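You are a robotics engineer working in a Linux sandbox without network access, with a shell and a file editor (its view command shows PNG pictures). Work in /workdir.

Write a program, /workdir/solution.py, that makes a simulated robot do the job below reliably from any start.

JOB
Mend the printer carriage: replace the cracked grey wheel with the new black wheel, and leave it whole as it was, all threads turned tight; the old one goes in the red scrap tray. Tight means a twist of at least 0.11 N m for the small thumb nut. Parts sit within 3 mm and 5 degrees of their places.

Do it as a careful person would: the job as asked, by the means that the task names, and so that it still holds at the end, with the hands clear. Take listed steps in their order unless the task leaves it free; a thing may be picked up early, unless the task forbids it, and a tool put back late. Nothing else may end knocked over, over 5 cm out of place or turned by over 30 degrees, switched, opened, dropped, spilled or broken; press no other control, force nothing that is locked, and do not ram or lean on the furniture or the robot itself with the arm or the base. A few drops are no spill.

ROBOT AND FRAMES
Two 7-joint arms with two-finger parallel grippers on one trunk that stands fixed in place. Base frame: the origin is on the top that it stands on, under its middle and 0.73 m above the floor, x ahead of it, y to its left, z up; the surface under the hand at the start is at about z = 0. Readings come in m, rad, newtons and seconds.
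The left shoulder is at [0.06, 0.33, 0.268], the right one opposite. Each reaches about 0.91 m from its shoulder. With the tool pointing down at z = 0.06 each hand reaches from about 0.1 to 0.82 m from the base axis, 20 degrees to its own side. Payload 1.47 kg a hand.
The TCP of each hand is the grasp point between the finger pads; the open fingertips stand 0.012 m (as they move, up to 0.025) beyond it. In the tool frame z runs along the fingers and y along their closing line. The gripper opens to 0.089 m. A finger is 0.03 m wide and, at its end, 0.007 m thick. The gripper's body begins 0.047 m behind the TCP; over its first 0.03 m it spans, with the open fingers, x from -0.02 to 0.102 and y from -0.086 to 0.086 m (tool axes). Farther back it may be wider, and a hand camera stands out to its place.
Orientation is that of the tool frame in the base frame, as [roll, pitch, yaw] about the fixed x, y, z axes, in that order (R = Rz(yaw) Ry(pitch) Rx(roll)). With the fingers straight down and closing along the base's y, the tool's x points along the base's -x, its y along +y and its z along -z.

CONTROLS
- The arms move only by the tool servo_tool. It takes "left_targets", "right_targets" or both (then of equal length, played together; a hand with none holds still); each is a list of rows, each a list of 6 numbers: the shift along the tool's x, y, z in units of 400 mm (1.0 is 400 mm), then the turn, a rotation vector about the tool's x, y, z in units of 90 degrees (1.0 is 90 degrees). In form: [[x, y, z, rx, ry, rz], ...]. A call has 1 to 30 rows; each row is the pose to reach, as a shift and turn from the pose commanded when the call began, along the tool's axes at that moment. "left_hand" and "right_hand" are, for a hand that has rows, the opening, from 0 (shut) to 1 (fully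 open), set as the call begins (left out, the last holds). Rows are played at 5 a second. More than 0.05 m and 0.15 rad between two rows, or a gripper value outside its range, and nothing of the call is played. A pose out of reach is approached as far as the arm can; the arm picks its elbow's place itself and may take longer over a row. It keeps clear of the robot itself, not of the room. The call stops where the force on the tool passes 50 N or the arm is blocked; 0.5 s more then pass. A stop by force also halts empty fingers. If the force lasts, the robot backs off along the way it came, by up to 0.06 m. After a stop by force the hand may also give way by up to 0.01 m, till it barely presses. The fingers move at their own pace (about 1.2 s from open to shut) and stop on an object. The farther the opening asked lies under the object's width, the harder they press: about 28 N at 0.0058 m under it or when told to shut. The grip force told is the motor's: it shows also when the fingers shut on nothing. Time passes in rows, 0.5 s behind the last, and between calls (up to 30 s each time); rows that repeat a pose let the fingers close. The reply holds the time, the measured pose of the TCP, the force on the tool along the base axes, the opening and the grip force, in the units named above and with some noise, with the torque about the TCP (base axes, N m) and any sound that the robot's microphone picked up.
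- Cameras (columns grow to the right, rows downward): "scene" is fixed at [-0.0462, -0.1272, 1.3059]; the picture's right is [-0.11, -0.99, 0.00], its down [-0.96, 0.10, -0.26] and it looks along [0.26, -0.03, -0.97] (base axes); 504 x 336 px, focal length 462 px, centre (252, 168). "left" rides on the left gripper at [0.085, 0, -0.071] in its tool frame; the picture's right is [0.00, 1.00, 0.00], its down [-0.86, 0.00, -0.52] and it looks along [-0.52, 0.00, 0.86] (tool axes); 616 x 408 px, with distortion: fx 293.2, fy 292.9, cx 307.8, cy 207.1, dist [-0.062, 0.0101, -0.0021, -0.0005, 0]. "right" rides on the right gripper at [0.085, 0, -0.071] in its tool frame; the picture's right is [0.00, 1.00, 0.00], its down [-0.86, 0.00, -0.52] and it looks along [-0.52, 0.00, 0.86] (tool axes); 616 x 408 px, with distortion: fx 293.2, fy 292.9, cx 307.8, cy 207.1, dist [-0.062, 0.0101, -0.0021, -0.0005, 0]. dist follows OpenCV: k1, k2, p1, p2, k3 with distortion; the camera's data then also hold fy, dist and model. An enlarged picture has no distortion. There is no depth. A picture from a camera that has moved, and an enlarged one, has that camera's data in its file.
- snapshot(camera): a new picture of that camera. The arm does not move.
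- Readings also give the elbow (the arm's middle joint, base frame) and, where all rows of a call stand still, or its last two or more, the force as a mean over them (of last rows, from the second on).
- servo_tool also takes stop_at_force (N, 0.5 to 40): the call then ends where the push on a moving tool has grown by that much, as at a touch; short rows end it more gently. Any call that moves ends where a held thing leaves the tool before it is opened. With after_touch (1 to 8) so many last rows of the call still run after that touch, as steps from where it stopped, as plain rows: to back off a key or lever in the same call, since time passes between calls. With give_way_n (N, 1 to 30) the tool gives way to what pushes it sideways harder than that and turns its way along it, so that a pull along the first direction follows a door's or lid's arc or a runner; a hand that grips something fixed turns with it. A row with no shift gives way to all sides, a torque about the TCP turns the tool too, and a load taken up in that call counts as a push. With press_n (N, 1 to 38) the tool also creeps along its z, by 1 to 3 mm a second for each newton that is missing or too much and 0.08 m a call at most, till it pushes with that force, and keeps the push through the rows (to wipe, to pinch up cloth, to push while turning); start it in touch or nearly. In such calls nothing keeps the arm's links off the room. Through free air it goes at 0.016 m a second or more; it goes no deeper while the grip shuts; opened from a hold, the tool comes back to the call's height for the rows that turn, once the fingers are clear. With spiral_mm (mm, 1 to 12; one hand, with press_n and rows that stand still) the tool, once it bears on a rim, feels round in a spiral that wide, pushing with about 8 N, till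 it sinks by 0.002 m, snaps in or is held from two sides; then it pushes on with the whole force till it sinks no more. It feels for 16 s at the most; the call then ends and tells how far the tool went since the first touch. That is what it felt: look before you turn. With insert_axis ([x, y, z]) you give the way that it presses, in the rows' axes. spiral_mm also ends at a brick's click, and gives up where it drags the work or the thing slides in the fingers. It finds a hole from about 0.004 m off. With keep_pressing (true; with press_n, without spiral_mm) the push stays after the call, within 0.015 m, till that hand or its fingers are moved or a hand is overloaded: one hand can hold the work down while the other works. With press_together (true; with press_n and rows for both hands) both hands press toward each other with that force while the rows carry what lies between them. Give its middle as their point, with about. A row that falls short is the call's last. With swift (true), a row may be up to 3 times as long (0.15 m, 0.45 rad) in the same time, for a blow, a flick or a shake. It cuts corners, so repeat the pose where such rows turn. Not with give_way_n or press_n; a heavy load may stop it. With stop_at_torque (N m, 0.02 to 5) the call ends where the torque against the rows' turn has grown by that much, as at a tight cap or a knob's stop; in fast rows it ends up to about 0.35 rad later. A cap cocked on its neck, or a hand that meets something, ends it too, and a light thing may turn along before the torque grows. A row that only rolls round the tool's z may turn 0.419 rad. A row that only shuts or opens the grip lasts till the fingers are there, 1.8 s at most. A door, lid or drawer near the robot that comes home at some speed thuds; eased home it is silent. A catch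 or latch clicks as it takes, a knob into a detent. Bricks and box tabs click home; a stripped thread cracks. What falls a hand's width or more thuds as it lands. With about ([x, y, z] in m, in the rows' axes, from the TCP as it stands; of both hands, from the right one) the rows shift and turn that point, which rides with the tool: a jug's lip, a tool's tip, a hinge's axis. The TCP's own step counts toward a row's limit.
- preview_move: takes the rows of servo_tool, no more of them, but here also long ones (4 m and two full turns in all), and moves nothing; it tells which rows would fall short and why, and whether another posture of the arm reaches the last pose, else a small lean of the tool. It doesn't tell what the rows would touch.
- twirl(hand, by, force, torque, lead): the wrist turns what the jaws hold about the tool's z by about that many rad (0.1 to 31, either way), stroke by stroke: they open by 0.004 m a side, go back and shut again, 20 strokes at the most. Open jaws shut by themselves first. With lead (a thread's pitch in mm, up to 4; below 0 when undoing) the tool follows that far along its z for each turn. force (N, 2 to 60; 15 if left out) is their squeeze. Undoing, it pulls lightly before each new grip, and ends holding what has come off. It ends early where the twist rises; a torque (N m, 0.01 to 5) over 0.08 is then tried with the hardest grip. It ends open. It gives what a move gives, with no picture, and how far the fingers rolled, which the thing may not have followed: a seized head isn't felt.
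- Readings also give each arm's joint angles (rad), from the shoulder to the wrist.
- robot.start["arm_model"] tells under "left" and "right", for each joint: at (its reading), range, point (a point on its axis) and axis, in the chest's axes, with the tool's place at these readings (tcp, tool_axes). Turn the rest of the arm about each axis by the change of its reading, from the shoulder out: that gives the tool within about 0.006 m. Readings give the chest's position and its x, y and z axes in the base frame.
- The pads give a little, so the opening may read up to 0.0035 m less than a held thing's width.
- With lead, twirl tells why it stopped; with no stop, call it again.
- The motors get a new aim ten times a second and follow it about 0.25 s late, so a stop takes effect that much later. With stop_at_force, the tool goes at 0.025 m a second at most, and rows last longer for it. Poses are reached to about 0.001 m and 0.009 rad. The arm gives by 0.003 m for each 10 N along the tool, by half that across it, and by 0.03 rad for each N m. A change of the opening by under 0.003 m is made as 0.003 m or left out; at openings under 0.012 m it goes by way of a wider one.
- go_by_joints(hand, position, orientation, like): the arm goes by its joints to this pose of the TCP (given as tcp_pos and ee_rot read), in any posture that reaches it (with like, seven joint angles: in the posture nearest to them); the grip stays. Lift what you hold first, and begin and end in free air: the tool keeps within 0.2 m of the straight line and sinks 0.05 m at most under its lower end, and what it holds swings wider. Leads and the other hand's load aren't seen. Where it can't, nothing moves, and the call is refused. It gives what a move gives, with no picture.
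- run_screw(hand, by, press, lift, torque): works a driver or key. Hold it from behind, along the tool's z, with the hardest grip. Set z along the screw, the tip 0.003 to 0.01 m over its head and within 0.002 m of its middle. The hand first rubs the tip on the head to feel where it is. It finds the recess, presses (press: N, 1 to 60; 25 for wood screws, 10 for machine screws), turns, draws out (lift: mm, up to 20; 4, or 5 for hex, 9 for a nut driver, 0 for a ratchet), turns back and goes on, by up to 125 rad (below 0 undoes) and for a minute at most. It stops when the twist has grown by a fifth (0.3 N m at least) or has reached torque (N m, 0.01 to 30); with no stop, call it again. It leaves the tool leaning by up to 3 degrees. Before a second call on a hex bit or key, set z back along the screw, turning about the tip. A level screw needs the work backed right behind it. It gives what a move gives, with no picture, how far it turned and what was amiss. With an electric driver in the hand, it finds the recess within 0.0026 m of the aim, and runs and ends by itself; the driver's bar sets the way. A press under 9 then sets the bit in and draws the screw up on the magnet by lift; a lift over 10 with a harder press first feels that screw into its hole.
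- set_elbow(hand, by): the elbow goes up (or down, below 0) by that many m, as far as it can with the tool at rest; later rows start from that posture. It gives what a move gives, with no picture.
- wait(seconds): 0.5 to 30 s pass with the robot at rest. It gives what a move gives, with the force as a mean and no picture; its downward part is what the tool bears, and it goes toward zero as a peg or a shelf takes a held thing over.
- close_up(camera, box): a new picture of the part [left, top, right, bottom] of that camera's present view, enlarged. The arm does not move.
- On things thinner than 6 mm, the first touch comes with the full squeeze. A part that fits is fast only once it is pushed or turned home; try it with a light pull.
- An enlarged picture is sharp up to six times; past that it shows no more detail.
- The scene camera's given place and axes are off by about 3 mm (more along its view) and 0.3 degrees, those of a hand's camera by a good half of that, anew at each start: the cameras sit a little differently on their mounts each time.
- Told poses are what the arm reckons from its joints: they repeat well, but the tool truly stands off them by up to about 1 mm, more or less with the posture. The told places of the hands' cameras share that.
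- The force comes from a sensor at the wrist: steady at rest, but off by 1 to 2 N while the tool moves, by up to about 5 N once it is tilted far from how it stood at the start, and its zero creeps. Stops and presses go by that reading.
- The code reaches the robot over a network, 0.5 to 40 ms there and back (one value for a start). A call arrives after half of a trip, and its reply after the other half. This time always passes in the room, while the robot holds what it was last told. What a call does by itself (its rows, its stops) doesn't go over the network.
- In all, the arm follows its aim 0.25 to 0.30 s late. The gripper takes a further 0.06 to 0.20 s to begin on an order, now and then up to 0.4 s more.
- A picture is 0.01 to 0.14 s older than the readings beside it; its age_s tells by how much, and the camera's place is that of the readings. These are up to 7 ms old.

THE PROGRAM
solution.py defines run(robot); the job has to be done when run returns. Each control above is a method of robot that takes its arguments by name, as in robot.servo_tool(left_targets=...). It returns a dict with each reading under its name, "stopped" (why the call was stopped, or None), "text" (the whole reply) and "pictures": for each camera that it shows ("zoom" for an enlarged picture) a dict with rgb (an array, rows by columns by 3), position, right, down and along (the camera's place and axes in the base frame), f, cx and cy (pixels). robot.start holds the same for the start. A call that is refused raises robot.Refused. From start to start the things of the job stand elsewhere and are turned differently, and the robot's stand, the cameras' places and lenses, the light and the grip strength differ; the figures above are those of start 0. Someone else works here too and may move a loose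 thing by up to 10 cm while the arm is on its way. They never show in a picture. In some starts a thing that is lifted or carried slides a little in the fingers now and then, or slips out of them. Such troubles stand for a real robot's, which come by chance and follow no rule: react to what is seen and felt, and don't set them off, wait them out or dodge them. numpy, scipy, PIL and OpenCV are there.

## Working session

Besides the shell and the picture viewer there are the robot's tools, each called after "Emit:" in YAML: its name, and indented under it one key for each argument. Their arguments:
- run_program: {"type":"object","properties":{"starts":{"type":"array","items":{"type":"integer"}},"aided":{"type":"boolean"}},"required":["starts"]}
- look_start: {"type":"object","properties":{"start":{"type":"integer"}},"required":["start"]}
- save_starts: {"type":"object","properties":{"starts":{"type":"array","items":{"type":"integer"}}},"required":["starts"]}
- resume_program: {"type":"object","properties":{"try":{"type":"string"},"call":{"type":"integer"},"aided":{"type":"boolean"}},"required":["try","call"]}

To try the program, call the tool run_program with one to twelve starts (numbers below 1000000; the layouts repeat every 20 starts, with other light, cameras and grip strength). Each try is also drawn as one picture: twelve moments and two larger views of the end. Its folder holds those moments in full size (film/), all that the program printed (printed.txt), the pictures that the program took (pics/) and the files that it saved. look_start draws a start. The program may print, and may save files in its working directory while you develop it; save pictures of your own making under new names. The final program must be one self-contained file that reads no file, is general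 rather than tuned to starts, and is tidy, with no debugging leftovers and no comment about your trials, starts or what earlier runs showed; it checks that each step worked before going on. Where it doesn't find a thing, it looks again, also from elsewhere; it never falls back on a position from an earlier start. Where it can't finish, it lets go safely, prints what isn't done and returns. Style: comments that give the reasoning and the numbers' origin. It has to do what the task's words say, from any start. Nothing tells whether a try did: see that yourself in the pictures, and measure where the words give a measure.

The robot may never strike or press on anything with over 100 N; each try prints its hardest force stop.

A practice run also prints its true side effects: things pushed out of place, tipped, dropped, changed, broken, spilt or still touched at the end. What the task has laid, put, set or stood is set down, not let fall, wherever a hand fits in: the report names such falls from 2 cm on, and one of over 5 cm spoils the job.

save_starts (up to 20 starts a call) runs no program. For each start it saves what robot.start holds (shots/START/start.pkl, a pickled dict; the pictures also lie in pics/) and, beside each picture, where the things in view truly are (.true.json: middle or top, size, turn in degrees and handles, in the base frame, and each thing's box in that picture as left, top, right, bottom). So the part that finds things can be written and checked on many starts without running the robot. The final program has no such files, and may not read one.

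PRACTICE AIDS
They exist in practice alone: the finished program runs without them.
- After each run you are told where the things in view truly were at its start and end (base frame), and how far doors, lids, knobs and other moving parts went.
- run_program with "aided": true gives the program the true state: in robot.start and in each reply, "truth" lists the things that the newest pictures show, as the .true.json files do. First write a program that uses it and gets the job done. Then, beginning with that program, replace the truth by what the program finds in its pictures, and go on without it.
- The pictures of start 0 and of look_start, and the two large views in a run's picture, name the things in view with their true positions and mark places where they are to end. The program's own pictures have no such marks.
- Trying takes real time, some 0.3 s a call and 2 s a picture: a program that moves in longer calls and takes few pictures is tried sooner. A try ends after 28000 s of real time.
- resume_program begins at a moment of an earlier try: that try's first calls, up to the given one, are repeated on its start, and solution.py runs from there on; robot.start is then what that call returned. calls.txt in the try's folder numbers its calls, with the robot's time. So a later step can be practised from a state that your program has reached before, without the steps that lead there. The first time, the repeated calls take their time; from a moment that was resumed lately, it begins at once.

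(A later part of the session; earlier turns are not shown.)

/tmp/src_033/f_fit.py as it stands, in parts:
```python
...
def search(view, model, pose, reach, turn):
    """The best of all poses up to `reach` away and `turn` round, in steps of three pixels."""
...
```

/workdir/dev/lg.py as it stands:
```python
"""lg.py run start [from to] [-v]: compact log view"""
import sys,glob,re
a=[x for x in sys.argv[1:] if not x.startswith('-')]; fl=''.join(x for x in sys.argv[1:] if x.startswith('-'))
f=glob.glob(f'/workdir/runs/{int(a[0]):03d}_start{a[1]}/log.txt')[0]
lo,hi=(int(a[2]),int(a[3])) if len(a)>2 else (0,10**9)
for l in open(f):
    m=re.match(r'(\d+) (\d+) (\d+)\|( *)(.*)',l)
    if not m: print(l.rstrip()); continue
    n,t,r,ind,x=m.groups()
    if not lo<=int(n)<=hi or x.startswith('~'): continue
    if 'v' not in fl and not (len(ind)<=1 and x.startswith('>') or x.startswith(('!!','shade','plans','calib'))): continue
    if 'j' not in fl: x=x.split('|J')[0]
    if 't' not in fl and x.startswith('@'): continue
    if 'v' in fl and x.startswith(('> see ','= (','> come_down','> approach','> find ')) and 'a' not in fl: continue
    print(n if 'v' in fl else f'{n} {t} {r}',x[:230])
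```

```bash
cd /workdir; cat > dev/nr.py <<'E'
"""per nut: spiral?, z at the start and the end of the run, seen foot, twirls"""
import glob,re,sys
for f in sorted(sum((glob.glob(f'/workdir/runs/{a}*/log.txt') for a in sys.argv[1:]),[])):
    Ls=open(f).read().split('\n'); row=[]
    for i,l in enumerate(Ls):
        g=re.search(r'> screw_down +thumb nut (\d)',l)
        if not g: continue
        sp=any('mm=3' in m for m in Ls[i-6:i]); Z=[]; tq=0
        for m in Ls[i:]:
            if '> let_go' in m: break
            if ' P ' in m: Z.append(float(re.search(r' P \S+,(\S+) ',m)[1])); tq+='torque grew' in m
        seen=[m for m in Ls[i:i+400]]; k=next((k for k,m in enumerate(seen) if '> see_on_stud' in m),None)
        ft=[re.search(r'fit \S+,(\S+) ',m)[1] for m in seen[k:k+8] if '| ' in m and ' fit ' in m][-1:] if k else ''
        row.append(f"n{g[1]}{'S' if sp else ' '} {Z[0]:.0f}>{Z[-1]:.1f}{'q' if tq else '-'} {''.join(ft)}")
    print(f[14:25],' | '.join(row))
E
python dev/nr.py 033 031; n=$(grep -m1 "isn't down" runs/033_start61/log.txt | cut -d' ' -f1); python dev/lg.py 033 61 $((n-12)) $((n+1)) -v -t | sed -E 's/(nu|wh|GW|tr) [-0-9,]+\/[-0-9]+ ?//g' | cut -c1-150
```

```text
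031_start44 n1  108>102.4q 77.6 | n2  109>103.1q 77.2 | n3  109>103.6q 76.6
031_start46 
031_start51 
031_start52 n1  110>104.8q 77.4 | n2  110>106.0q 78.0 | n3  109>102.7q 76.1
031_start53 n1  109>105.3q 78.3 | n2  110>104.6q 76.8 | n3  110>104.5q 77.0
031_start54 n1  109>102.1q 77.2 | n2  108>103.7q 77.0 | n3  108>103.1q 76.6
031_start55 n1  109>104.3q 76.9 | n2  110>104.8q 77.5 | n3  110>104.7q 77.0
031_start59 n1  109>104.3q 76.8 | n2  110>105.0q 77.3 | n3  109>104.3q 77.7
033_start46 n1  109>104.5q 76.9 | n2S 106>96.4- 77.7 | n3  109>104.1q 77.8
033_start51 n1  109>104.0q 76.9 | n2  110>104.4q 77.0 | n3  109>104.3q 77.1
033_start60 n1  109>104.0q 76.8 | n2  108>104.1q 76.5 | n3S 109>104.3q 76.8
033_start61 n1S 103>99.6q 78.1 | n2S 104>99.9q 77.8 | n3  109>103.6q 76.2
033_start62 n1  109>104.0q 76.5 | n2S 105>101.2q 79.0 | n2  106>104.3q 75.1 | n3  110>105.0q 76.7
033_start63 n1S 105>101.1q 79.2 | n2  109>104.3q 76.9 | n3  111>106.2q 77.5
033_start65 n1S 109>104.1q 77.2 | n2  109>103.9q 77.2 | n3S 104>94.3- 80.0 | n3  108>104.7q 76.7
033_start67 n1  109>104.1q 76.9 | n2  109>103.1q 77.8 | n3  108>103.9q 76.5
033_start69 n1S 106>101.1q 77.5 | n2  108>103.3q 75.7 | n3  109>103.3q 76.4
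033_start76 n1  109>104.5q 77.3 | n2S 105>101.0q 78.9 | n3S 103>94.9- 76.6
033_start77 n1  109>104.1q 76.9 | n2  109>102.4q 77.0 | n3  109>103.9q 76.6
033_start78 n1S 109>104.3q 78.0 | n2S 107>101.0q 77.2 | n3  109>104.7q 77.7
346 @ clos r he 216,-18,44/-25 pl 220,-9,105/-25 
346 fit 210.1,-28.2,99.9 -25.5 d -0.7,-0.1,-0.1,3.3,4.1,-0.6 s 0.86
346 = True
347 # se r force=6 n=1 P 218.0,-13.8,117.7 65 F -1.1,-1.6,0.5 T 0.01 w 0.0168  
348 # se r force=4.0 n=20 P 218.2,-14.4,94.2 65 F -1.2,-1.4,0.5 T 0.01 w 0.0168  
349 # se r force=4.0 n=4 P 218.5,-13.7,92.9 65 F -1.1,-1.7,1.4 T 0.01 w 0.0168 stopped in row 4 (right hand): the force on the tool changed by as much
350 # se r hand=0.326 n=1 P 218.5,-13.7,92.8 65 F -0.9,-1.6,0.9 T 0.0 w 0.0292  
350 > let_go 
351 # se r hand=0.382 n=1 P 218.5,-13.7,92.8 65 F -0.8,-1.5,0.8 T 0.0 w 0.0343  
352 # se r n=1 P 218.7,-13.5,113.5 65 F -0.7,-1.3,0.8 T 0.0 w 0.0343  
353 # se r n=2 P 218.3,-14.3,144.6 65 F -1.0,-1.9,0.5 T 0.0 w 0.0343  
354 # se r hand=0.385 n=1 P 218.1,-13.7,169.6 65 F -0.8,-1.6,0.7 T 0.01 w 0.0343  
355 # se r hand=0.385 n=2 P 212.4,-37.6,169.9 75 F -0.7,-1.5,0.9 T 0.01 w 0.0343  
356 @ clos r he 216,-19,44/-25 pl 221,-9,70/-25 
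356 fit 211.6,-29.1,-0.3 335.2 d 0.5,-0.8,0.0,0.0,0.0,8.5 s 0.92
356 > see_on_stud  back plate
357 # se r n=1 P 211.5,-28.9,169.7 75 F -0.9,-1.7,0.7 T 0.01 w 0.0343  
358 @ clos r he 216,-19,44/-25 pl 221,-9,70/-25 
358 fit 212.0,-28.3,63.7 335.2 d 0.4,0.8,0.0,0.0,0.0,0.0 s 0.92
358 fit 212.1,-28.9,61.6 335.2 d 0.5,0.2,0.0,0.0,0.0,0.0 s 0.65
358 !! the back plate isn't down on its seat
358 > let_go 
358 > put_on  back plate
358 > fetch  back plate right <1>
359 # se r hand=0.385 n=1 P 212.3,-38.2,169.8 75 F -0.8,-1.3,0.5 T 0.01 w 0.0343  
```

```bash
cd /workdir; python dev/lg.py 033 76 | cut -c1-200 | head -90
```

```text
0 0 0 > find_all 
48 45 67 > loosen 
51 48 84 plans [0.206 0.159 0.    0.    0.    3.91 ] []
69 87 175 plans [ 0.256  0.158  0.     0.     0.    -2.365] [('l', 2, 42, 10, 'R'), ('l', 2, 42, 10, 'R'), ('l', 2, 42, 10, 'R'), ('l', 2, 42, 10, 'R'), ('l', 2, 42, 10, 'R')]
86 112 196 calib [ 0.78  0.17 -1.52  1.33 -2.2   1.34] [ 0.2566  0.1583 -0.0001 -0.0013 -0.0041 -2.3682]
153 226 850 > take_off  thumb nut 1
193 325 1123 > take_off  thumb nut 2
234 426 1383 > take_off  thumb nut 3
275 526 1654 > take_off  back plate
298 559 1693 > pick_out_old 
302 563 1697 shade 0.6
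302 563 1697 shade 0.07
302 563 1697 shade 0.07
302 563 1697 > scrap 
328 598 1736 > put_on  black wheel
357 635 1774 > put_on  back plate
388 691 1944 > put_on  thumb nut 1
446 805 2211 > put_on  thumb nut 2
507 942 2909 > put_on  thumb nut 3
574 1112 3533 > tighten 
576 1113 3534 plans [ 0.407  0.192 -0.     0.     0.     2.382] []
576 1113 3536 plans [ 0.407  0.192 -0.     0.     0.     2.382] []
576 1113 3536 !! no hand has a clear way to hold the carriage
576 1113 3536 > let_go 
576 1113 3536 > make_room 
576 1113 3539 > tighten 
578 1118 3542 plans [ 0.407  0.192 -0.     0.     0.     2.379] []
578 1118 3545 plans [ 0.407  0.192 -0.     0.     0.     2.379] []
578 1118 3545 !! no hand has a clear way to hold the carriage
578 1118 3545 > let_go 
578 1118 3545 > survey 
613 1144 3572 > make_room 
613 1144 3574 > tighten 
617 1154 3583 plans [ 0.407  0.193 -0.     0.     0.     2.379] [('l', 3, 42, 7, 'R'), ('l', 2, 42, 10, ''), ('l', 3, 42, 7, ''), ('r', 3, 42, 7, ''), ('r', 2, 48, 4, '')]
689 1347 6034 !! the thumb nut 2 doesn't get tight
689 1347 6034 > let_go 
698 1364 6050 > tighten 
702 1369 6056 plans [ 0.408  0.191 -0.     0.     0.     2.384] [('l', 3, 42, 7, 'R'), ('l', 2, 42, 10, ''), ('l', 3, 42, 7, ''), ('r', 3, 42, 7, ''), ('r', 2, 48, 4, '')]
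753 1516 7732 !! the thumb nut 2 doesn't get tight
753 1516 7732 > let_go 
762 1533 7750 > tighten 
766 1539 7757 plans [ 0.408  0.191 -0.     0.     0.     2.386] [('l', 3, 42, 7, 'R'), ('l', 2, 42, 10, ''), ('r', 3, 42, 7, ''), ('l', 3, 42, 7, ''), ('r', 2, 48, 4, '')]
849 1760 10341 > go_home 
853 1766 10346 !! the carriage isn't back in its place
853 1766 10346 > let_go 
853 1766 10346 > go_home 
855 1767 10348 !! the carriage isn't back in its place
855 1767 10348 > let_go 
855 1767 10348 > survey 
890 1791 10377 > go_home 
894 1800 10383 !! the carriage isn't back in its place
894 1800 10383 > let_go 
894 1800 10383 > go_home 
896 1802 10385 !! the carriage isn't back in its place
896 1802 10385 > let_go 
896 1802 10385 > go_home 
898 1804 10387 !! the carriage isn't back in its place
898 1804 10387 > let_go 
898 1804 10387 > survey 
933 1828 10413 > go_home 
937 1837 10419 !! the carriage isn't back in its place
937 1837 10419 > let_go 
937 1837 10419 > go_home 
939 1838 10421 !! the carriage isn't back in its place
939 1838 10421 > let_go 
939 1838 10421 > go_home 
941 1840 10423 !! the carriage isn't back in its place
941 1840 10423 > let_go 
941 1840 10423 > go_home 
943 1842 10426 !! the carriage isn't back in its place
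943 1842 10426 > let_go 
943 1842 10426 > let_go 
```

```bash
cd /workdir && wc -l src/*.py && ls runs | tail -15 && cat src/j_job.py
```

```text
    27 src/a_head.py
   129 src/b_geom.py
   133 src/c_room.py
   108 src/d_parts.py
   291 src/e_survey.py
   243 src/f_fit.py
   335 src/g_arm.py
   126 src/h_plan.py
   304 src/i_bench.py
   610 src/j_job.py
  2306 total
031_start55
031_start59
032_start54
033_start46
033_start51
033_start60
033_start61
033_start62
033_start63
033_start65
033_start67
033_start69
033_start76
033_start77
033_start78

# ----------------------------------------------------------------------------
# The job. Each step begins from the state that the bench is in, so a step that failed can be run again.
# ----------------------------------------------------------------------------

RUN_GRIP, RUN_OPEN = 0.020, 0.028  # short jaw moves for running a nut; they still squeeze it with 20 N
RUN_SINK = 0.0004  # aiming this much low keeps the joints' steps from lifting the carriage by its nut
TIGHT = 0.165  # N m: half as much again as the 0.11 asked for


class Job(Bench):
    def __init__(self, robot):
        super().__init__(robot)
        self.worker = None   # the arm that takes the carriage apart
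        self.holding = None  # the plan by which the other arm is at the carriage
        self.home = None     # where the carriage stood before it was touched
        self.cramped = []    # poses at which the hands lacked room for it
        self.loose, self.tight = [], []

    def steps(self):
        """(what it is for, how it is done), in the order of the leaflet's assembly, backward and then forward."""
        steps = [("find the carriage, the new wheel and the tray", self.find_all), ("break the nuts loose", self.loosen)]
        steps += [(f"take off the {part.name}", functools.partial(self.take_off, part)) for part in (*self.nuts, self.plate)]
        steps += [("tell the cracked wheel from the others", self.pick_out_old), ("scrap the cracked wheel", self.scrap)]
        steps += [(f"put on the {part.name}", functools.partial(self.put_on, part)) for part in (self.new, self.plate, *self.nuts)]
        return steps + [("turn the nuts tight", self.tighten), ("put the carriage back in its place", self.go_home),
                        ("see that the cracked wheel is in the tray", self.scrap)]

    def find_all(self):
        for arm in self.arms:
            arm.move(at(arm.position, max(arm.position[2], HIGH_Z)))
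        for _ in range(3):
            self.survey()
            if not self.missing():
                return
        raise Stuck(f"the {self.missing()[0].name} is nowhere to be seen")

    # ---- picking up and setting down

    def grasps(self, arm, thing, pose, sides=(1, -1), style=UPRIGHT, rise=0.045):
        """The clear tool poses for taking a thing at a pose; its neighbours on the carriage leave room all round."""
        if thing is self.plate:  # the fingers can only move away from where its limbs meet
            sides = [side for side in sides if side * style[1] >= 0]
        skip = [thing, self.carriage] if pose[2] > 0.04 else [thing]
        # The plate's better side comes first: with its bar toward the camera, all three holes are in view.
        return [tool for side in sides[:1 if thing.round else 2] for tool in arm.clear_poses(
            [tool_pose(p, thing.grasp(side, style)) for p in thing.spun(pose)], thing.opening, skip, rise)]

    def grab(self, thing, pose):
        arm = self.arm
        arm.grip(thing.width - SQUEEZE)
        if not -0.004 < arm.width - thing.width < 0.003:
            raise Stuck(f"the fingers didn't shut on the {thing.name}")
        arm.span = thing.width
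        # The jaws have drawn it to their middle.
        origin, axes = grasp_of(pose, arm.position, arm.frame)
        arm.carry(thing, arm.load_pose((origin - [0, (origin + axes @ thing.pinch)[1], 0], axes)))

    def pick_up(self, thing, arm, sides=(1, -1), style=UPRIGHT):
        """Picks a thing up from the table. Tells whether the hand had room for that."""
        def poses():
            return self.grasps(arm, thing, thing.pose, sides, style)

        if not poses():
            return False
        self.employ(arm)
        try:
            position, frame = self.approach(thing, poses, thing.opening)
            self.come_down(position, frame, thing, 0.035)
        except Cramped:
            self.let_go()
            return False
        self.grab(thing, thing.pose)
        arm.move(position + 0.01 * UP - 0.03 * frame[:, 2])
        return True

    def pick_up_anyhow(self, thing, arms):
        """Picks a thing up in the plainest grasp that is clear."""
        self.room.allow_for(placed(thing.pose, thing.pinch), thing.width / 2)
        try:
            for pinch, style, arm in itertools.product(thing.pinches(), STYLES, arms):
                thing.pinch_at(*pinch)
                if self.pick_up(thing, arm, style=style):
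                    return
        finally:
            thing.pinch_at(*thing.usual_pinch)
        if thing.gap_to(placed(self.carriage.pose, self.carriage.corners(5))).min() < 0.03:
            self.make_room(thing)
        raise Stuck(f"neither hand gets at the {thing.name}")

    def take(self, thing, arm, sides, style):
        """Picks a thing up in a certain grasp; by way of a better place if it lies awkwardly for that."""
        for _ in range(3):
            if self.pick_up(thing, arm, sides, style):
                return
            self.pick_up_anyhow(thing, (arm, arm.other))
            self.park(arm, sides, style)
        raise Stuck(f"the {arm.name} hand doesn't get at the {thing.name}")

    def turn_over(self, part, arm):
        """Turns a part that lies wrong about the jaws' closing line, till it topples the rest of the way by itself.

        At the table the hand can lean from -40 degrees, where its camera gets low, to 65; 0.02 m higher, to 75.
        """
        if part is self.plate:  # 115 degrees stand it on its bar's edge, well past its tipping point
            take, side, leave, beside = (np.radians(-40), -0.008), 1, (np.radians(75), 0.0), (0, 0.018, 0.02)
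        else:                   # 75 degrees bring a disc from its top onto its side, and from there onto its foot
            take, side, leave, beside = (np.radians(-10), -0.009), -1, (np.radians(65), -0.009), (0, 0, 0)
        self.take(part, arm, (-1,), take)
        part.lay("on its side" if part.round else "upright")
        origin, axes = part.grasp(side, leave)
        arm.grasp = origin - axes @ beside, axes  # where it will come to lie
        self.park(arm, *([] if part.lying == "upright" else [(-1,), take]), look=False)
        self.let_go()
        self.inspect(part, upright_pose(part.pose, 0.0, part.pose[5]))

    def fetch(self, thing, arm, sides=(1, -1)):
        """Gets a thing from the table into an arm's upright hand, the right way up; unless it is back on its stud."""
        for _ in range(6):
            self.find(thing)
            if thing.foot is not None:
                return
            if thing.lying == "upright":
                return self.take(thing, arm, sides, UPRIGHT)
            self.turn_over(thing, arm)
        raise Stuck(f"the {thing.name} won't lie the right way up")

    def lower(self, margin, level):
        """Lowers the load from about `margin` over a level till it bears there; lets go, and draws back."""
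        arm, part = self.arm, self.arm.load
        if not arm.feel_down(margin + 0.012):
            raise Stuck(f"there is nothing to bear the {part.name}")
        pose, arm.load = arm.load_pose(), None
        part.pose = upright_pose(pose, np.clip(pose[2], level - 0.0015, level + 0.0015), pose[5])
        arm.grip(part.opening)
        arm.shift(-0.04 * arm.frame[:, 2])

    def park(self, taker=None, sides=(1, -1), style=UPRIGHT, look=True):
        """Sets the load down on bare table near the carriage, where `taker` can pick it up again."""
        arm, part = self.arm, self.arm.load
        middle = (part.corners().min(0) + part.corners().max(0)) / 2 * [1, 1, 0]
        radius = np.linalg.norm((part.corners() - middle)[:, :2], axis=1).max()
        spots = np.array([(x, y, 0.008) for x in np.arange(0.12, 0.6, 0.02) for y in np.arange(-0.44, 0.45, 0.02)])
        # The open fingers reach 0.032 m from their middle, and need to pass by the neighbours.
        spots = spots[(self.room.gap_to(spots) > radius + 0.032) & ~on_robot(spots[:, :2], self.feet, radius + 0.12)]
        # The carriage may yet swing round and creep: its corners then sweep 0.08 m from its middle.
        near = arm.position if self.carriage.pose is None else placed(self.carriage.pose, at(DECK_MIDDLE, 0))
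        away = np.linalg.norm(spots[:, :2] - near[:2], axis=1)
        # Within 0.26 m of a column, a hand that rises from the table comes up under that arm's shoulder.
        awkward = 0.3 * ramp(cdist(spots[:, :2], self.feet).min(1), 0.26, 0.14) + 0.5 * np.abs(spots[:, 0] - OPEN_MIDDLE[0])
        spots = spots[np.argsort(away + awkward + (away < 0.08 + radius + 0.032))]

        def goals():
            for spot in spots:
                poses = [upright_pose(spot - rot_z(yaw) @ middle, 0.0, yaw) for yaw in ALL_ROUND]
                for position, frame in arm.clear_poses([tool_pose(p, arm.grasp) for p in poses], part.opening)[:8]:
                    pose = upright_pose(position + frame @ arm.grasp[0], 0.0, yaw_of(frame @ arm.grasp[1]))
                    if self.grasps(taker or arm, part, pose, sides, style):
                        yield position + 0.035 * UP, frame

        if not arm.travel(itertools.islice(goals(), 60)):
            raise Stuck(f"there is no free place for the {part.name}")
        # It may have slid or turned in the fingers; once that is seen, it can be levelled and brought nearer.
        place = arm.load_pose()
        margin = 0.004 + 2 * arm.doubt if look and self.see_in_hand() else 0.015
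        arm.move(*tool_pose(upright_pose(place, margin, arm.load_pose()[5]), arm.grasp), stop_at_force=6)
        self.lower(margin, 0.0)

    def put_down(self):
        for arm in (arm for arm in self.arms if arm.load):
            self.employ(arm)
            self.park()

    # ---- the carriage as a whole

    def carrying_holds(self, pose):
        """The (arm, grasp) that get at the carriage at a pose: upright ones and the nearer arm first.

        Close to a shoulder the hand has to lean. It may do so far over the carriage's low front; over its back,
        0.2 rad leave 0.007 m between the gripper's body and the nuts.
        """
        carriage, holds = self.carriage, []
        arms = sorted(self.arms, key=lambda arm: -arm.side * pose[1])
        for lean, side, arm in itertools.product(((0, 0), (0.2, 0), (-0.2, 0), (0.35, 0), (0.52, -0.006)), (1, -1), arms):
            grasp = carriage.grasp(side, side * np.array(lean))
            if arm.clear_poses([tool_pose(pose, grasp)], FULL_OPEN, [carriage], 0.07):
                holds.append((arm, grasp))
        return holds

    def route(self, start, target, holds):
        """(which of the holds, poses) for carrying the carriage low over the table, or None."""
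        carriage = self.carriage
        change = np.r_[(target - start)[:2], 0, 0, 0, wrap(target[5] - start[5])]
        across = np.array([-change[1], change[0], 0, 0, 0, 0])
        for bend in (0, 1, -1, 2, -2) if np.linalg.norm(across) > 0.06 else (0,):  # straight, else in a bow
            way = [start + k * change + bend * k * (1 - k) * across for k in np.linspace(0, 1, 9)]
            gaps = [self.room.gap_to(placed(pose, carriage.corners(5)), [carriage]).min() for pose in way]
            if min(gaps) < min(0.01, gaps[0], max(gaps[-1], 0)) - 0.002:
                continue
            for index, (arm, grasp) in enumerate(holds):
                poses = [tool_pose(pose, grasp) for pose in way]
                if all(arm.clear_poses([pose], FULL_OPEN, [carriage], 0.07) for pose in poses[::-1]):
                    if np.ptp([arm.kinematics.inverse(*pose)[6] for pose in poses]) < np.pi:
                        return index, way
        return None

    def shift(self, arm, grasp, way):
        """Carries the carriage along a route, 0.004 m over the table."""
        carriage = self.carriage
        self.employ(arm)
        position, frame = self.approach(carriage, lambda: [tool_pose(carriage.pose, grasp)], FULL_OPEN)
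        if not same_place(carriage.pose, way[0], 0.015, 0.15):
            raise Stuck("the carriage was moved")
        self.home = carriage.pose if self.home is None else self.home
        self.come_down(position, frame, carriage, 0.06)
        self.grab(carriage, carriage.pose)
        stops = [arm.aim, (position + 0.004 * UP, frame)]
        stops += [tool_pose(upright_pose(pose, arm.table_z + 0.004, pose[5]), arm.grasp) for pose in way[1:]]
        if arm.follow([pose for a, b in zip(stops, stops[1:]) for pose in line(*a, *b, 0.01)], stop_at_force=8):
            raise Stuck("the carriage met something")
        self.let_go()

    def carry_to(self, targets, suits=lambda pose: True):
        """Shifts the carriage to the first of some poses that suits and has a route. Tells whether there was one."""
        holds = self.carrying_holds(self.carriage.pose)
        for target in itertools.takewhile(lambda _: holds, targets):
            while (route := self.route(self.carriage.pose, target, holds)) and suits(target):
                index, way = route
                try:
                    self.shift(*holds.pop(index), way)
                    self.look_at_carriage()
                    return True
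                except Cramped:
                    self.let_go()
        return False

    def free_poses(self):
        """Other poses at which the carriage would stand clear of everything, the nearest first."""
        return [pose for pose in nearby_poses(self.carriage.pose, 0.05, 0.5) if not on_robot(pose[None, :2], self.feet, 0.15)[0]
                and self.room.gap_to(placed(pose, self.carriage.corners(5)), [self.carriage]).min() > 0.015]

    def go_home(self):
        """Back to where it stood, or as near as the things round that place allow."""
        self.look_at_carriage()
        near = [self.home] + [pose for pose in nearby_poses(self.home, 0.015, 0.17) if same_place(pose, self.home, 0.03, 0.36)]
        if not same_place(self.carriage.pose, self.home, 0.015, 0.2) and not self.carry_to(near):
            # No one hold does for both ends, so it goes by way of a pose at which the hand can take it anew.
            if self.carry_to(self.free_poses()[:100], lambda pose: self.route(pose, self.home, self.carrying_holds(pose))):
                self.carry_to(near)
        if not same_place(self.carriage.pose, self.home, 0.04, 0.45):
            raise Stuck("the carriage isn't back in its place")

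    def plans(self, swing):
        """Plans for holding the carriage, roomy ones first. An arm that gets at the wheel and the tray is the better worker."""
        plans = []
        for arm in self.arms:
            bonus = 0.002 * arm.calibrated + 0.002 * sum(
< truncated lines 285-334 >
...t shut on the deck")

    def let_go(self):
        """Brings the hands clear: empty jaws open and draw back, and a hand at the deck goes to rest."""
        arm, holder = self.arm, self.holding and self.holding.worker.other
        if holder:
            holder.grip(FULL_OPEN)
        if arm.load is self.carriage:
            arm.feel_down(0.008)
            pose, arm.load = arm.load_pose(), None
            self.carriage.pose = upright_pose(pose, arm.table_z, pose[5])
        if arm.position[2] < CARRY_Z - 0.01:
            if not arm.load and arm.width < FULL_OPEN - 0.002:
                arm.grip(arm.width + 0.012 if arm.width > 0.04 else max(arm.width, 0.034))
            arm.shift(-0.02 * arm.frame[:, 2])
            arm.move(at(arm.position, max(arm.position[2], CARRY_Z)))
        if holder:
            holder.other.rest()
            holder.move(*holder.kinematics.forward(self.holding.before)[:2], step=0.012)
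            self.holding = None
            self.employ(holder.other)

    # ---- nuts

    def over_nut(self, nut, roll):
        """The pose for wrenching a nut, `roll` from the middle of the room that the holding hand leaves."""
        def poses():
            yaw = self.carriage.pose[5] + self.holding.yaws[nut.stud] - roll
            return [(self.on_stud(nut)[:3] + GRIP_RISE * UP, tool_frame(yaw))]

        return self.approach(self.carriage, poses, NUT_OPEN)

    def loosen(self):
        self.hold(SWING)
        for nut in (nut for nut in self.nuts if nut not in self.loose):
            position, frame = self.over_nut(nut, WRENCH_ROLL / 2)
            self.come_down(position, frame, self.carriage)
            for _ in range(4):
                self.arm.twirl(-0.5, 60, 0.5)
                self.arm.settle(position, frame, NUT_OPEN)
                # The fingers may have slipped round a nut that stayed tight; a loose one turns with 0.02 N m.
                self.arm.grip(RUN_GRIP)
                stiff = self.arm.roll(-0.5, step=0.1, stop_at_torque=0.06)
                self.arm.grip(NUT_OPEN)
                if not stiff:
                    self.loose.append(nut)
                    break
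                self.arm.settle(position, frame)
            else:
                raise Stuck(f"the {nut.name} doesn't come loose")
        self.let_go()

    def tighten(self):
        self.hold()
        for nut in (nut for nut in self.nuts if nut not in self.tight):
            position, frame = self.over_nut(nut, -WRENCH_ROLL / 2)
            self.come_down(position, frame, self.carriage)
            for _ in range(16):  # over a turn, in case the running ended early
                if "rose to the torque asked for" in self.arm.twirl(0.5, 15, TIGHT):
                    self.tight.append(nut)
                    break
                self.arm.settle(position, frame, NUT_OPEN)
            else:
                raise Stuck(f"the {nut.name} doesn't get tight")
        self.let_go()

    def free_rolls(self, nut, seed=None):
        """The working arm's stances over a nut, and the first and last of those that it can roll through."""
        stances, other = rolled_stances(self.arm.kinematics, self.on_stud(nut, 0), seed), self.arm.other.stance()
        first, last = free_stroke([min(self.room.gap(s, [self.carriage]), s.gap_to_arm(other)) for s in stances])
        if ROLLS[last] - ROLLS[first] < 1.0:
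            raise Cramped(f"there is no room to turn the {nut.name}")
        return stances, first, last

    def mid_stroke(self, nut, foot):
        """Tool poses on a nut, from the middle of its free roll outward."""
        stances, first, last = self.free_rolls(nut)
        order = sorted(range(first, last + 1, 3), key=lambda k: abs(2 * k - first - last))
        return [(self.on_stud(nut, foot)[:3] + GRIP_RISE * UP, stances[k].frame) for k in order]

    def run_nut(self, nut, angle, sink, step=0.4, **options):
        """Runs the nut between the jaws along its thread, in strokes as long as the wrist allows; ends gripping it.

        Each stroke aims `sink` lower than the thread would lead it. Tells whether one was stopped.
        """
        arm, sense = self.arm, np.sign(angle)
        _, first, last = self.free_rolls(nut, arm.joints)
        now, (begin, end) = arm.joints[6] * arm.kinematics.roll_sense, ROLLS[[first, last]][::int(sense)]
        angle, pressed = abs(angle), 0.0
        while angle > 0.05:
            if (end - now) * sense < min(angle, 0.5):
                back = min(abs(end - begin), angle) - (end - now) * sense
                if arm.roll(-sense * back, RUN_OPEN, -pressed):
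                    raise Stuck(f"the {arm.name} hand met something")
                now, pressed = now - sense * back, 0.0
            turn = min(angle, (end - now) * sense, 25 * step)
            if arm.roll(sense * turn, RUN_GRIP, sink - pressed, LEAD, step, **options):
                return True
            now, angle, pressed = now + sense * turn, angle - turn, sink
            nut.foot = float(np.clip(nut.foot - sense * turn * LEAD, NUT_SEAT, NUT_FREE))
        return False

    def unscrew(self, nut):
        arm = self.arm
        position, frame = self.approach(self.carriage, lambda: self.mid_stroke(nut, nut.foot), NUT_OPEN)
        self.come_down(position, frame, self.carriage)
        empty, angle = arm.bearing(), (NUT_FREE - nut.foot) / LEAD + 3.0
        for _ in range(4):
            if self.run_nut(nut, -angle, RUN_SINK):
                raise Stuck(f"the {arm.name} hand met something")
            # Pulled up, a nut that is still on its thread tips the 3 N carriage; a free one weighs 0.4 N.
            arm.rows([[0, 0, -0.002, 0, 0, 0]])
            free = arm.bearing() > empty - 1.1
            if free:
                self.grab(nut, upright_pose(arm.position, arm.position[2] - GRIP_RISE))
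                return self.draw_off(empty)
            arm.rows([[0, 0, 0.0016, 0, 0, 0]])
            angle = 2 * np.pi
        raise Stuck(f"the {nut.name} doesn't come off its thread")

    def screw_down(self, nut):
        """Runs a nut down till it is snug. The jaws are round it."""
        # Where the thread takes hold is known to 2 rad or so; from there on, slow rows keep the late stop small.
        self.run_nut(nut, (nut.foot - NUT_SEAT) / LEAD - 3.0, RUN_SINK) if nut.foot > NUT_SEAT + 3.5 * LEAD else None
        self.run_nut(nut, 12.0, 0.0012, 0.1, stop_at_torque=0.04)
        self.arm.grip(NUT_OPEN)

    # ---- parts off and on

    def draw_off(self, empty):
        """Lifts the load off its stud, and makes sure that the carriage stays behind."""
        arm = self.arm
        start, rise = arm.aim[0], STUD_TOP + 0.006 - arm.load_pose()[2]
        for up in (0.004, rise):
            arm.move(start + up * UP, step=0.004)
            if arm.bearing() < empty - 1.6:
                part, foot = arm.load, arm.load_pose()[2] - up
                arm.move(start, step=0.002)
                arm.load, part.foot = None, foot
                raise Stuck(f"the {part.name} takes the carriage with it")
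        arm.move(at(start, CARRY_Z))

    def lift_off(self, part):
        """Takes a part off the carriage, if it is on."""
        self.employ(self.worker)
        self.find(part)
        if part.foot is not None and part in self.nuts:
            self.unscrew(part)
        elif part.foot is not None:
            position, frame = self.approach(self.carriage, lambda: self.grasps(self.arm, part, self.on_stud(part)), part.opening)
            self.come_down(position, frame, self.carriage, 0.045)
            empty = self.arm.bearing()
            self.grab(part, self.on_stud(part))
            self.draw_off(empty)

    def take_off(self, part):
        self.lift_off(part)
        if self.arm.load:
            self.park()

    def pick_out_old(self):
        """The grey tyre is the lightest of the three."""
        self.look_at_carriage()
        view = self.arm.close_up(self.carriage.model, self.carriage.pose, 0.004)
        shades = [tyre_shade(view, upright_pose(spot, spot[2])) for spot in placed(self.carriage.pose, np.c_[STUDS, [WHEEL_SEAT] * 3])]
        if max(shades) < 1.3 * np.median(shades):
            self.arm.roll(-np.copysign(1.2, self.arm.joints[6] * self.arm.kinematics.roll_sense))
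            raise Stuck("no wheel looks greyer than the others")
        self.old.stud = self.new.stud = int(np.argmax(shades))

    def in_tray(self):
        """Looks whether the old wheel lies in the tray."""
        if self.old.pose is None or self.old.pose[2] < TRAY_FLOOR / 2 or not self.hover(self.old.pose, 0.16):
            return False
        self.see(self.old, self.old.pose)
        if self.old.pose is None:
            self.tray.pose, self.tray.last_seen = None, self.old.last_seen  # it may have been moved with the tray
            self.find(self.tray)
            self.find(self.old)
        return self.old.pose is not None and self.old.pose[2] > TRAY_FLOOR / 2

    def scrap(self):
        def poses(arm):
            """Over the tray's middle. Close to a shoulder the hand has to lean, and sets the wheel down edge first."""
            middle = upright_pose(self.tray.pose, TRAY_FLOOR)
            for tilt in (0, 0.2, -0.2, 0.35, -0.35, 0.5, -0.5):
                yield from self.grasps(arm, self.old, middle, style=(tilt, 0.0), rise=0.13)

        if self.old.foot is not None or self.old in self.missing():
            self.lift_off(self.old)
        if self.in_tray():
            return
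        self.find(self.tray)
        arm = next((arm for arm in (self.arm, self.arm.other) if any(poses(arm))), self.arm)
        if self.arm.load and arm is not self.arm:
            self.park(arm)
        if not arm.load:
            self.fetch(self.old, arm)
        position, frame = self.approach(self.tray, lambda: poses(arm), self.old.opening)
        self.come_down(position + 0.014 * UP, frame, self.tray, 0.03)
        self.lower(0.014, TRAY_FLOOR)
        if not self.in_tray():
            raise Stuck("the grey wheel isn't in the tray")

    def thread_on(self, part, foot):
        """Lowers the load over its stud till it bears at this height. The jaws stay shut."""
        arm = self.arm

        def poses():
            if part in self.nuts:
                return self.mid_stroke(part, foot)
            targets = [tool_pose(pose, arm.grasp) for pose in part.spun(self.on_stud(part, foot))]
            return arm.clear_poses(targets, part.opening, [self.carriage])

        _, frame = self.approach(self.carriage, poses, part.opening)
        yaw = yaw_of(frame @ arm.grasp[1]) if part.round else self.carriage.pose[5]
        self.come_down(*tool_pose(upright_pose(self.on_stud(part, 0), STUD_TOP + 0.012, yaw), arm.grasp), self.carriage, 0.0)
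        if not self.see_in_hand():
            raise Stuck(f"the {part.name} sits askew in the fingers")
        yaw = arm.load_pose()[5] if part.round else yaw
        position, frame = tool_pose(upright_pose(self.on_stud(part, 0), STUD_TOP + 0.002, yaw), arm.grasp)
        arm.settle(position, frame, stop_at_force=6)
        arm.feel_down(STUD_TOP + 0.004 - foot)
        # A part's height in the fingers is known to 0.002 m; a nut has only 0.0065 m to go, the others 0.024 and more.
        low = self.carriage.pose[2] + foot + (0.002 if part in self.nuts else 0.004)
        if arm.load_pose()[2] > low and arm.feel_in() > low:
            arm.move(at(arm.position, position[2]), step=0.004)
            raise Stuck(f"the {part.name} doesn't go over its stud")
        # The stud may have been drawn along a little; it is where the part is.
        self.carriage.pose = self.carriage.pose + np.r_[(arm.load_pose() - self.on_stud(part, 0))[:2], np.zeros(4)]
        arm.load, part.foot = None, foot

    def put_on(self, part):
        arm, is_nut = self.worker, part in self.nuts
        if part.foot is not None and not is_nut:  # it has stuck on its way down
            self.lift_off(part)
        elif part.foot is None:
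            self.find(self.carriage)
            sides = [side for side in (1, -1) if self.grasps(arm, part, self.on_stud(part, part.seat), [side])]
            self.fetch(part, arm, sides or (1, -1))
        self.employ(arm)
        if arm.load:
            self.thread_on(part, NUT_FREE if is_nut else part.seat)
            origin, axes = arm.grasp
            # A nut that isn't on the wrist's axis would be dragged round in a circle; grip it anew.
            if not is_nut or np.hypot(*origin[:2]) > 0.0008 or axes[2, 2] > -0.9995:
                arm.grip(part.opening)
                if is_nut:
                    arm.settle(self.on_stud(part)[:3] + GRIP_RISE * UP, tool_frame(yaw_of(arm.frame)), stop_at_force=8)
        elif is_nut:
            self.come_down(*self.approach(self.carriage, lambda: self.mid_stroke(part, part.foot), NUT_OPEN), self.carriage)
        if is_nut:
            self.screw_down(part)
        self.let_go()
        self.look_at_carriage()
        self.see_on_stud(part)
        # A nut's height is seen to 0.0015 m, the plate's to 0.003 m. Tightening brings down what lies a little high.
        if part.foot is None or part.foot > part.seat + (0.0025 if is_nut else 0.005):
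            part.last_seen = self.on_stud(part, 0)[:2]
            raise Stuck(f"the {part.name} isn't down on its seat")
        part.foot = part.seat

    # ---- the whole

    def attempt(self, step, tries=9):
        """Runs a step; after a mishap, clears the hands and runs it again."""
        cramped = False
        for tried in range(tries):
            try:
                if tried:
                    self.let_go()
                    self.put_down()
                if tried in (2, 5):
                    self.survey()  # a shadow may have passed for an obstacle
                if cramped and len(self.tight) < len(self.nuts):
                    self.make_room()
                return step()
            except Exception as trouble:  # also a reckoning that fails: the step starts over from what is seen
                print(f"Mishap: {trouble}.")
                cramped = isinstance(trouble, Cramped)
                if tried == tries - 1:
                    raise

    def clear_away(self):
        """Sets down what is held and brings both arms to rest, as far as that can be done."""
        for action in (self.let_go, self.put_down, self.let_go, self.arm.rest, self.arm.other.rest):
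            try:
                action()
            except Exception as trouble:
                print(f"While clearing away: {trouble}.")


def run(robot):
    job = Job(robot)
    steps = job.steps()
    for done, (_, step) in enumerate(steps):
        try:
            job.attempt(step)
        except Exception:
            print("Not done: " + "; ".join(purpose for purpose, _ in steps[done:]) + ".")
            break
    else:
        print("The new wheel is on, the nuts are tight, and the old wheel is in the tray.")
    job.clear_away()
```

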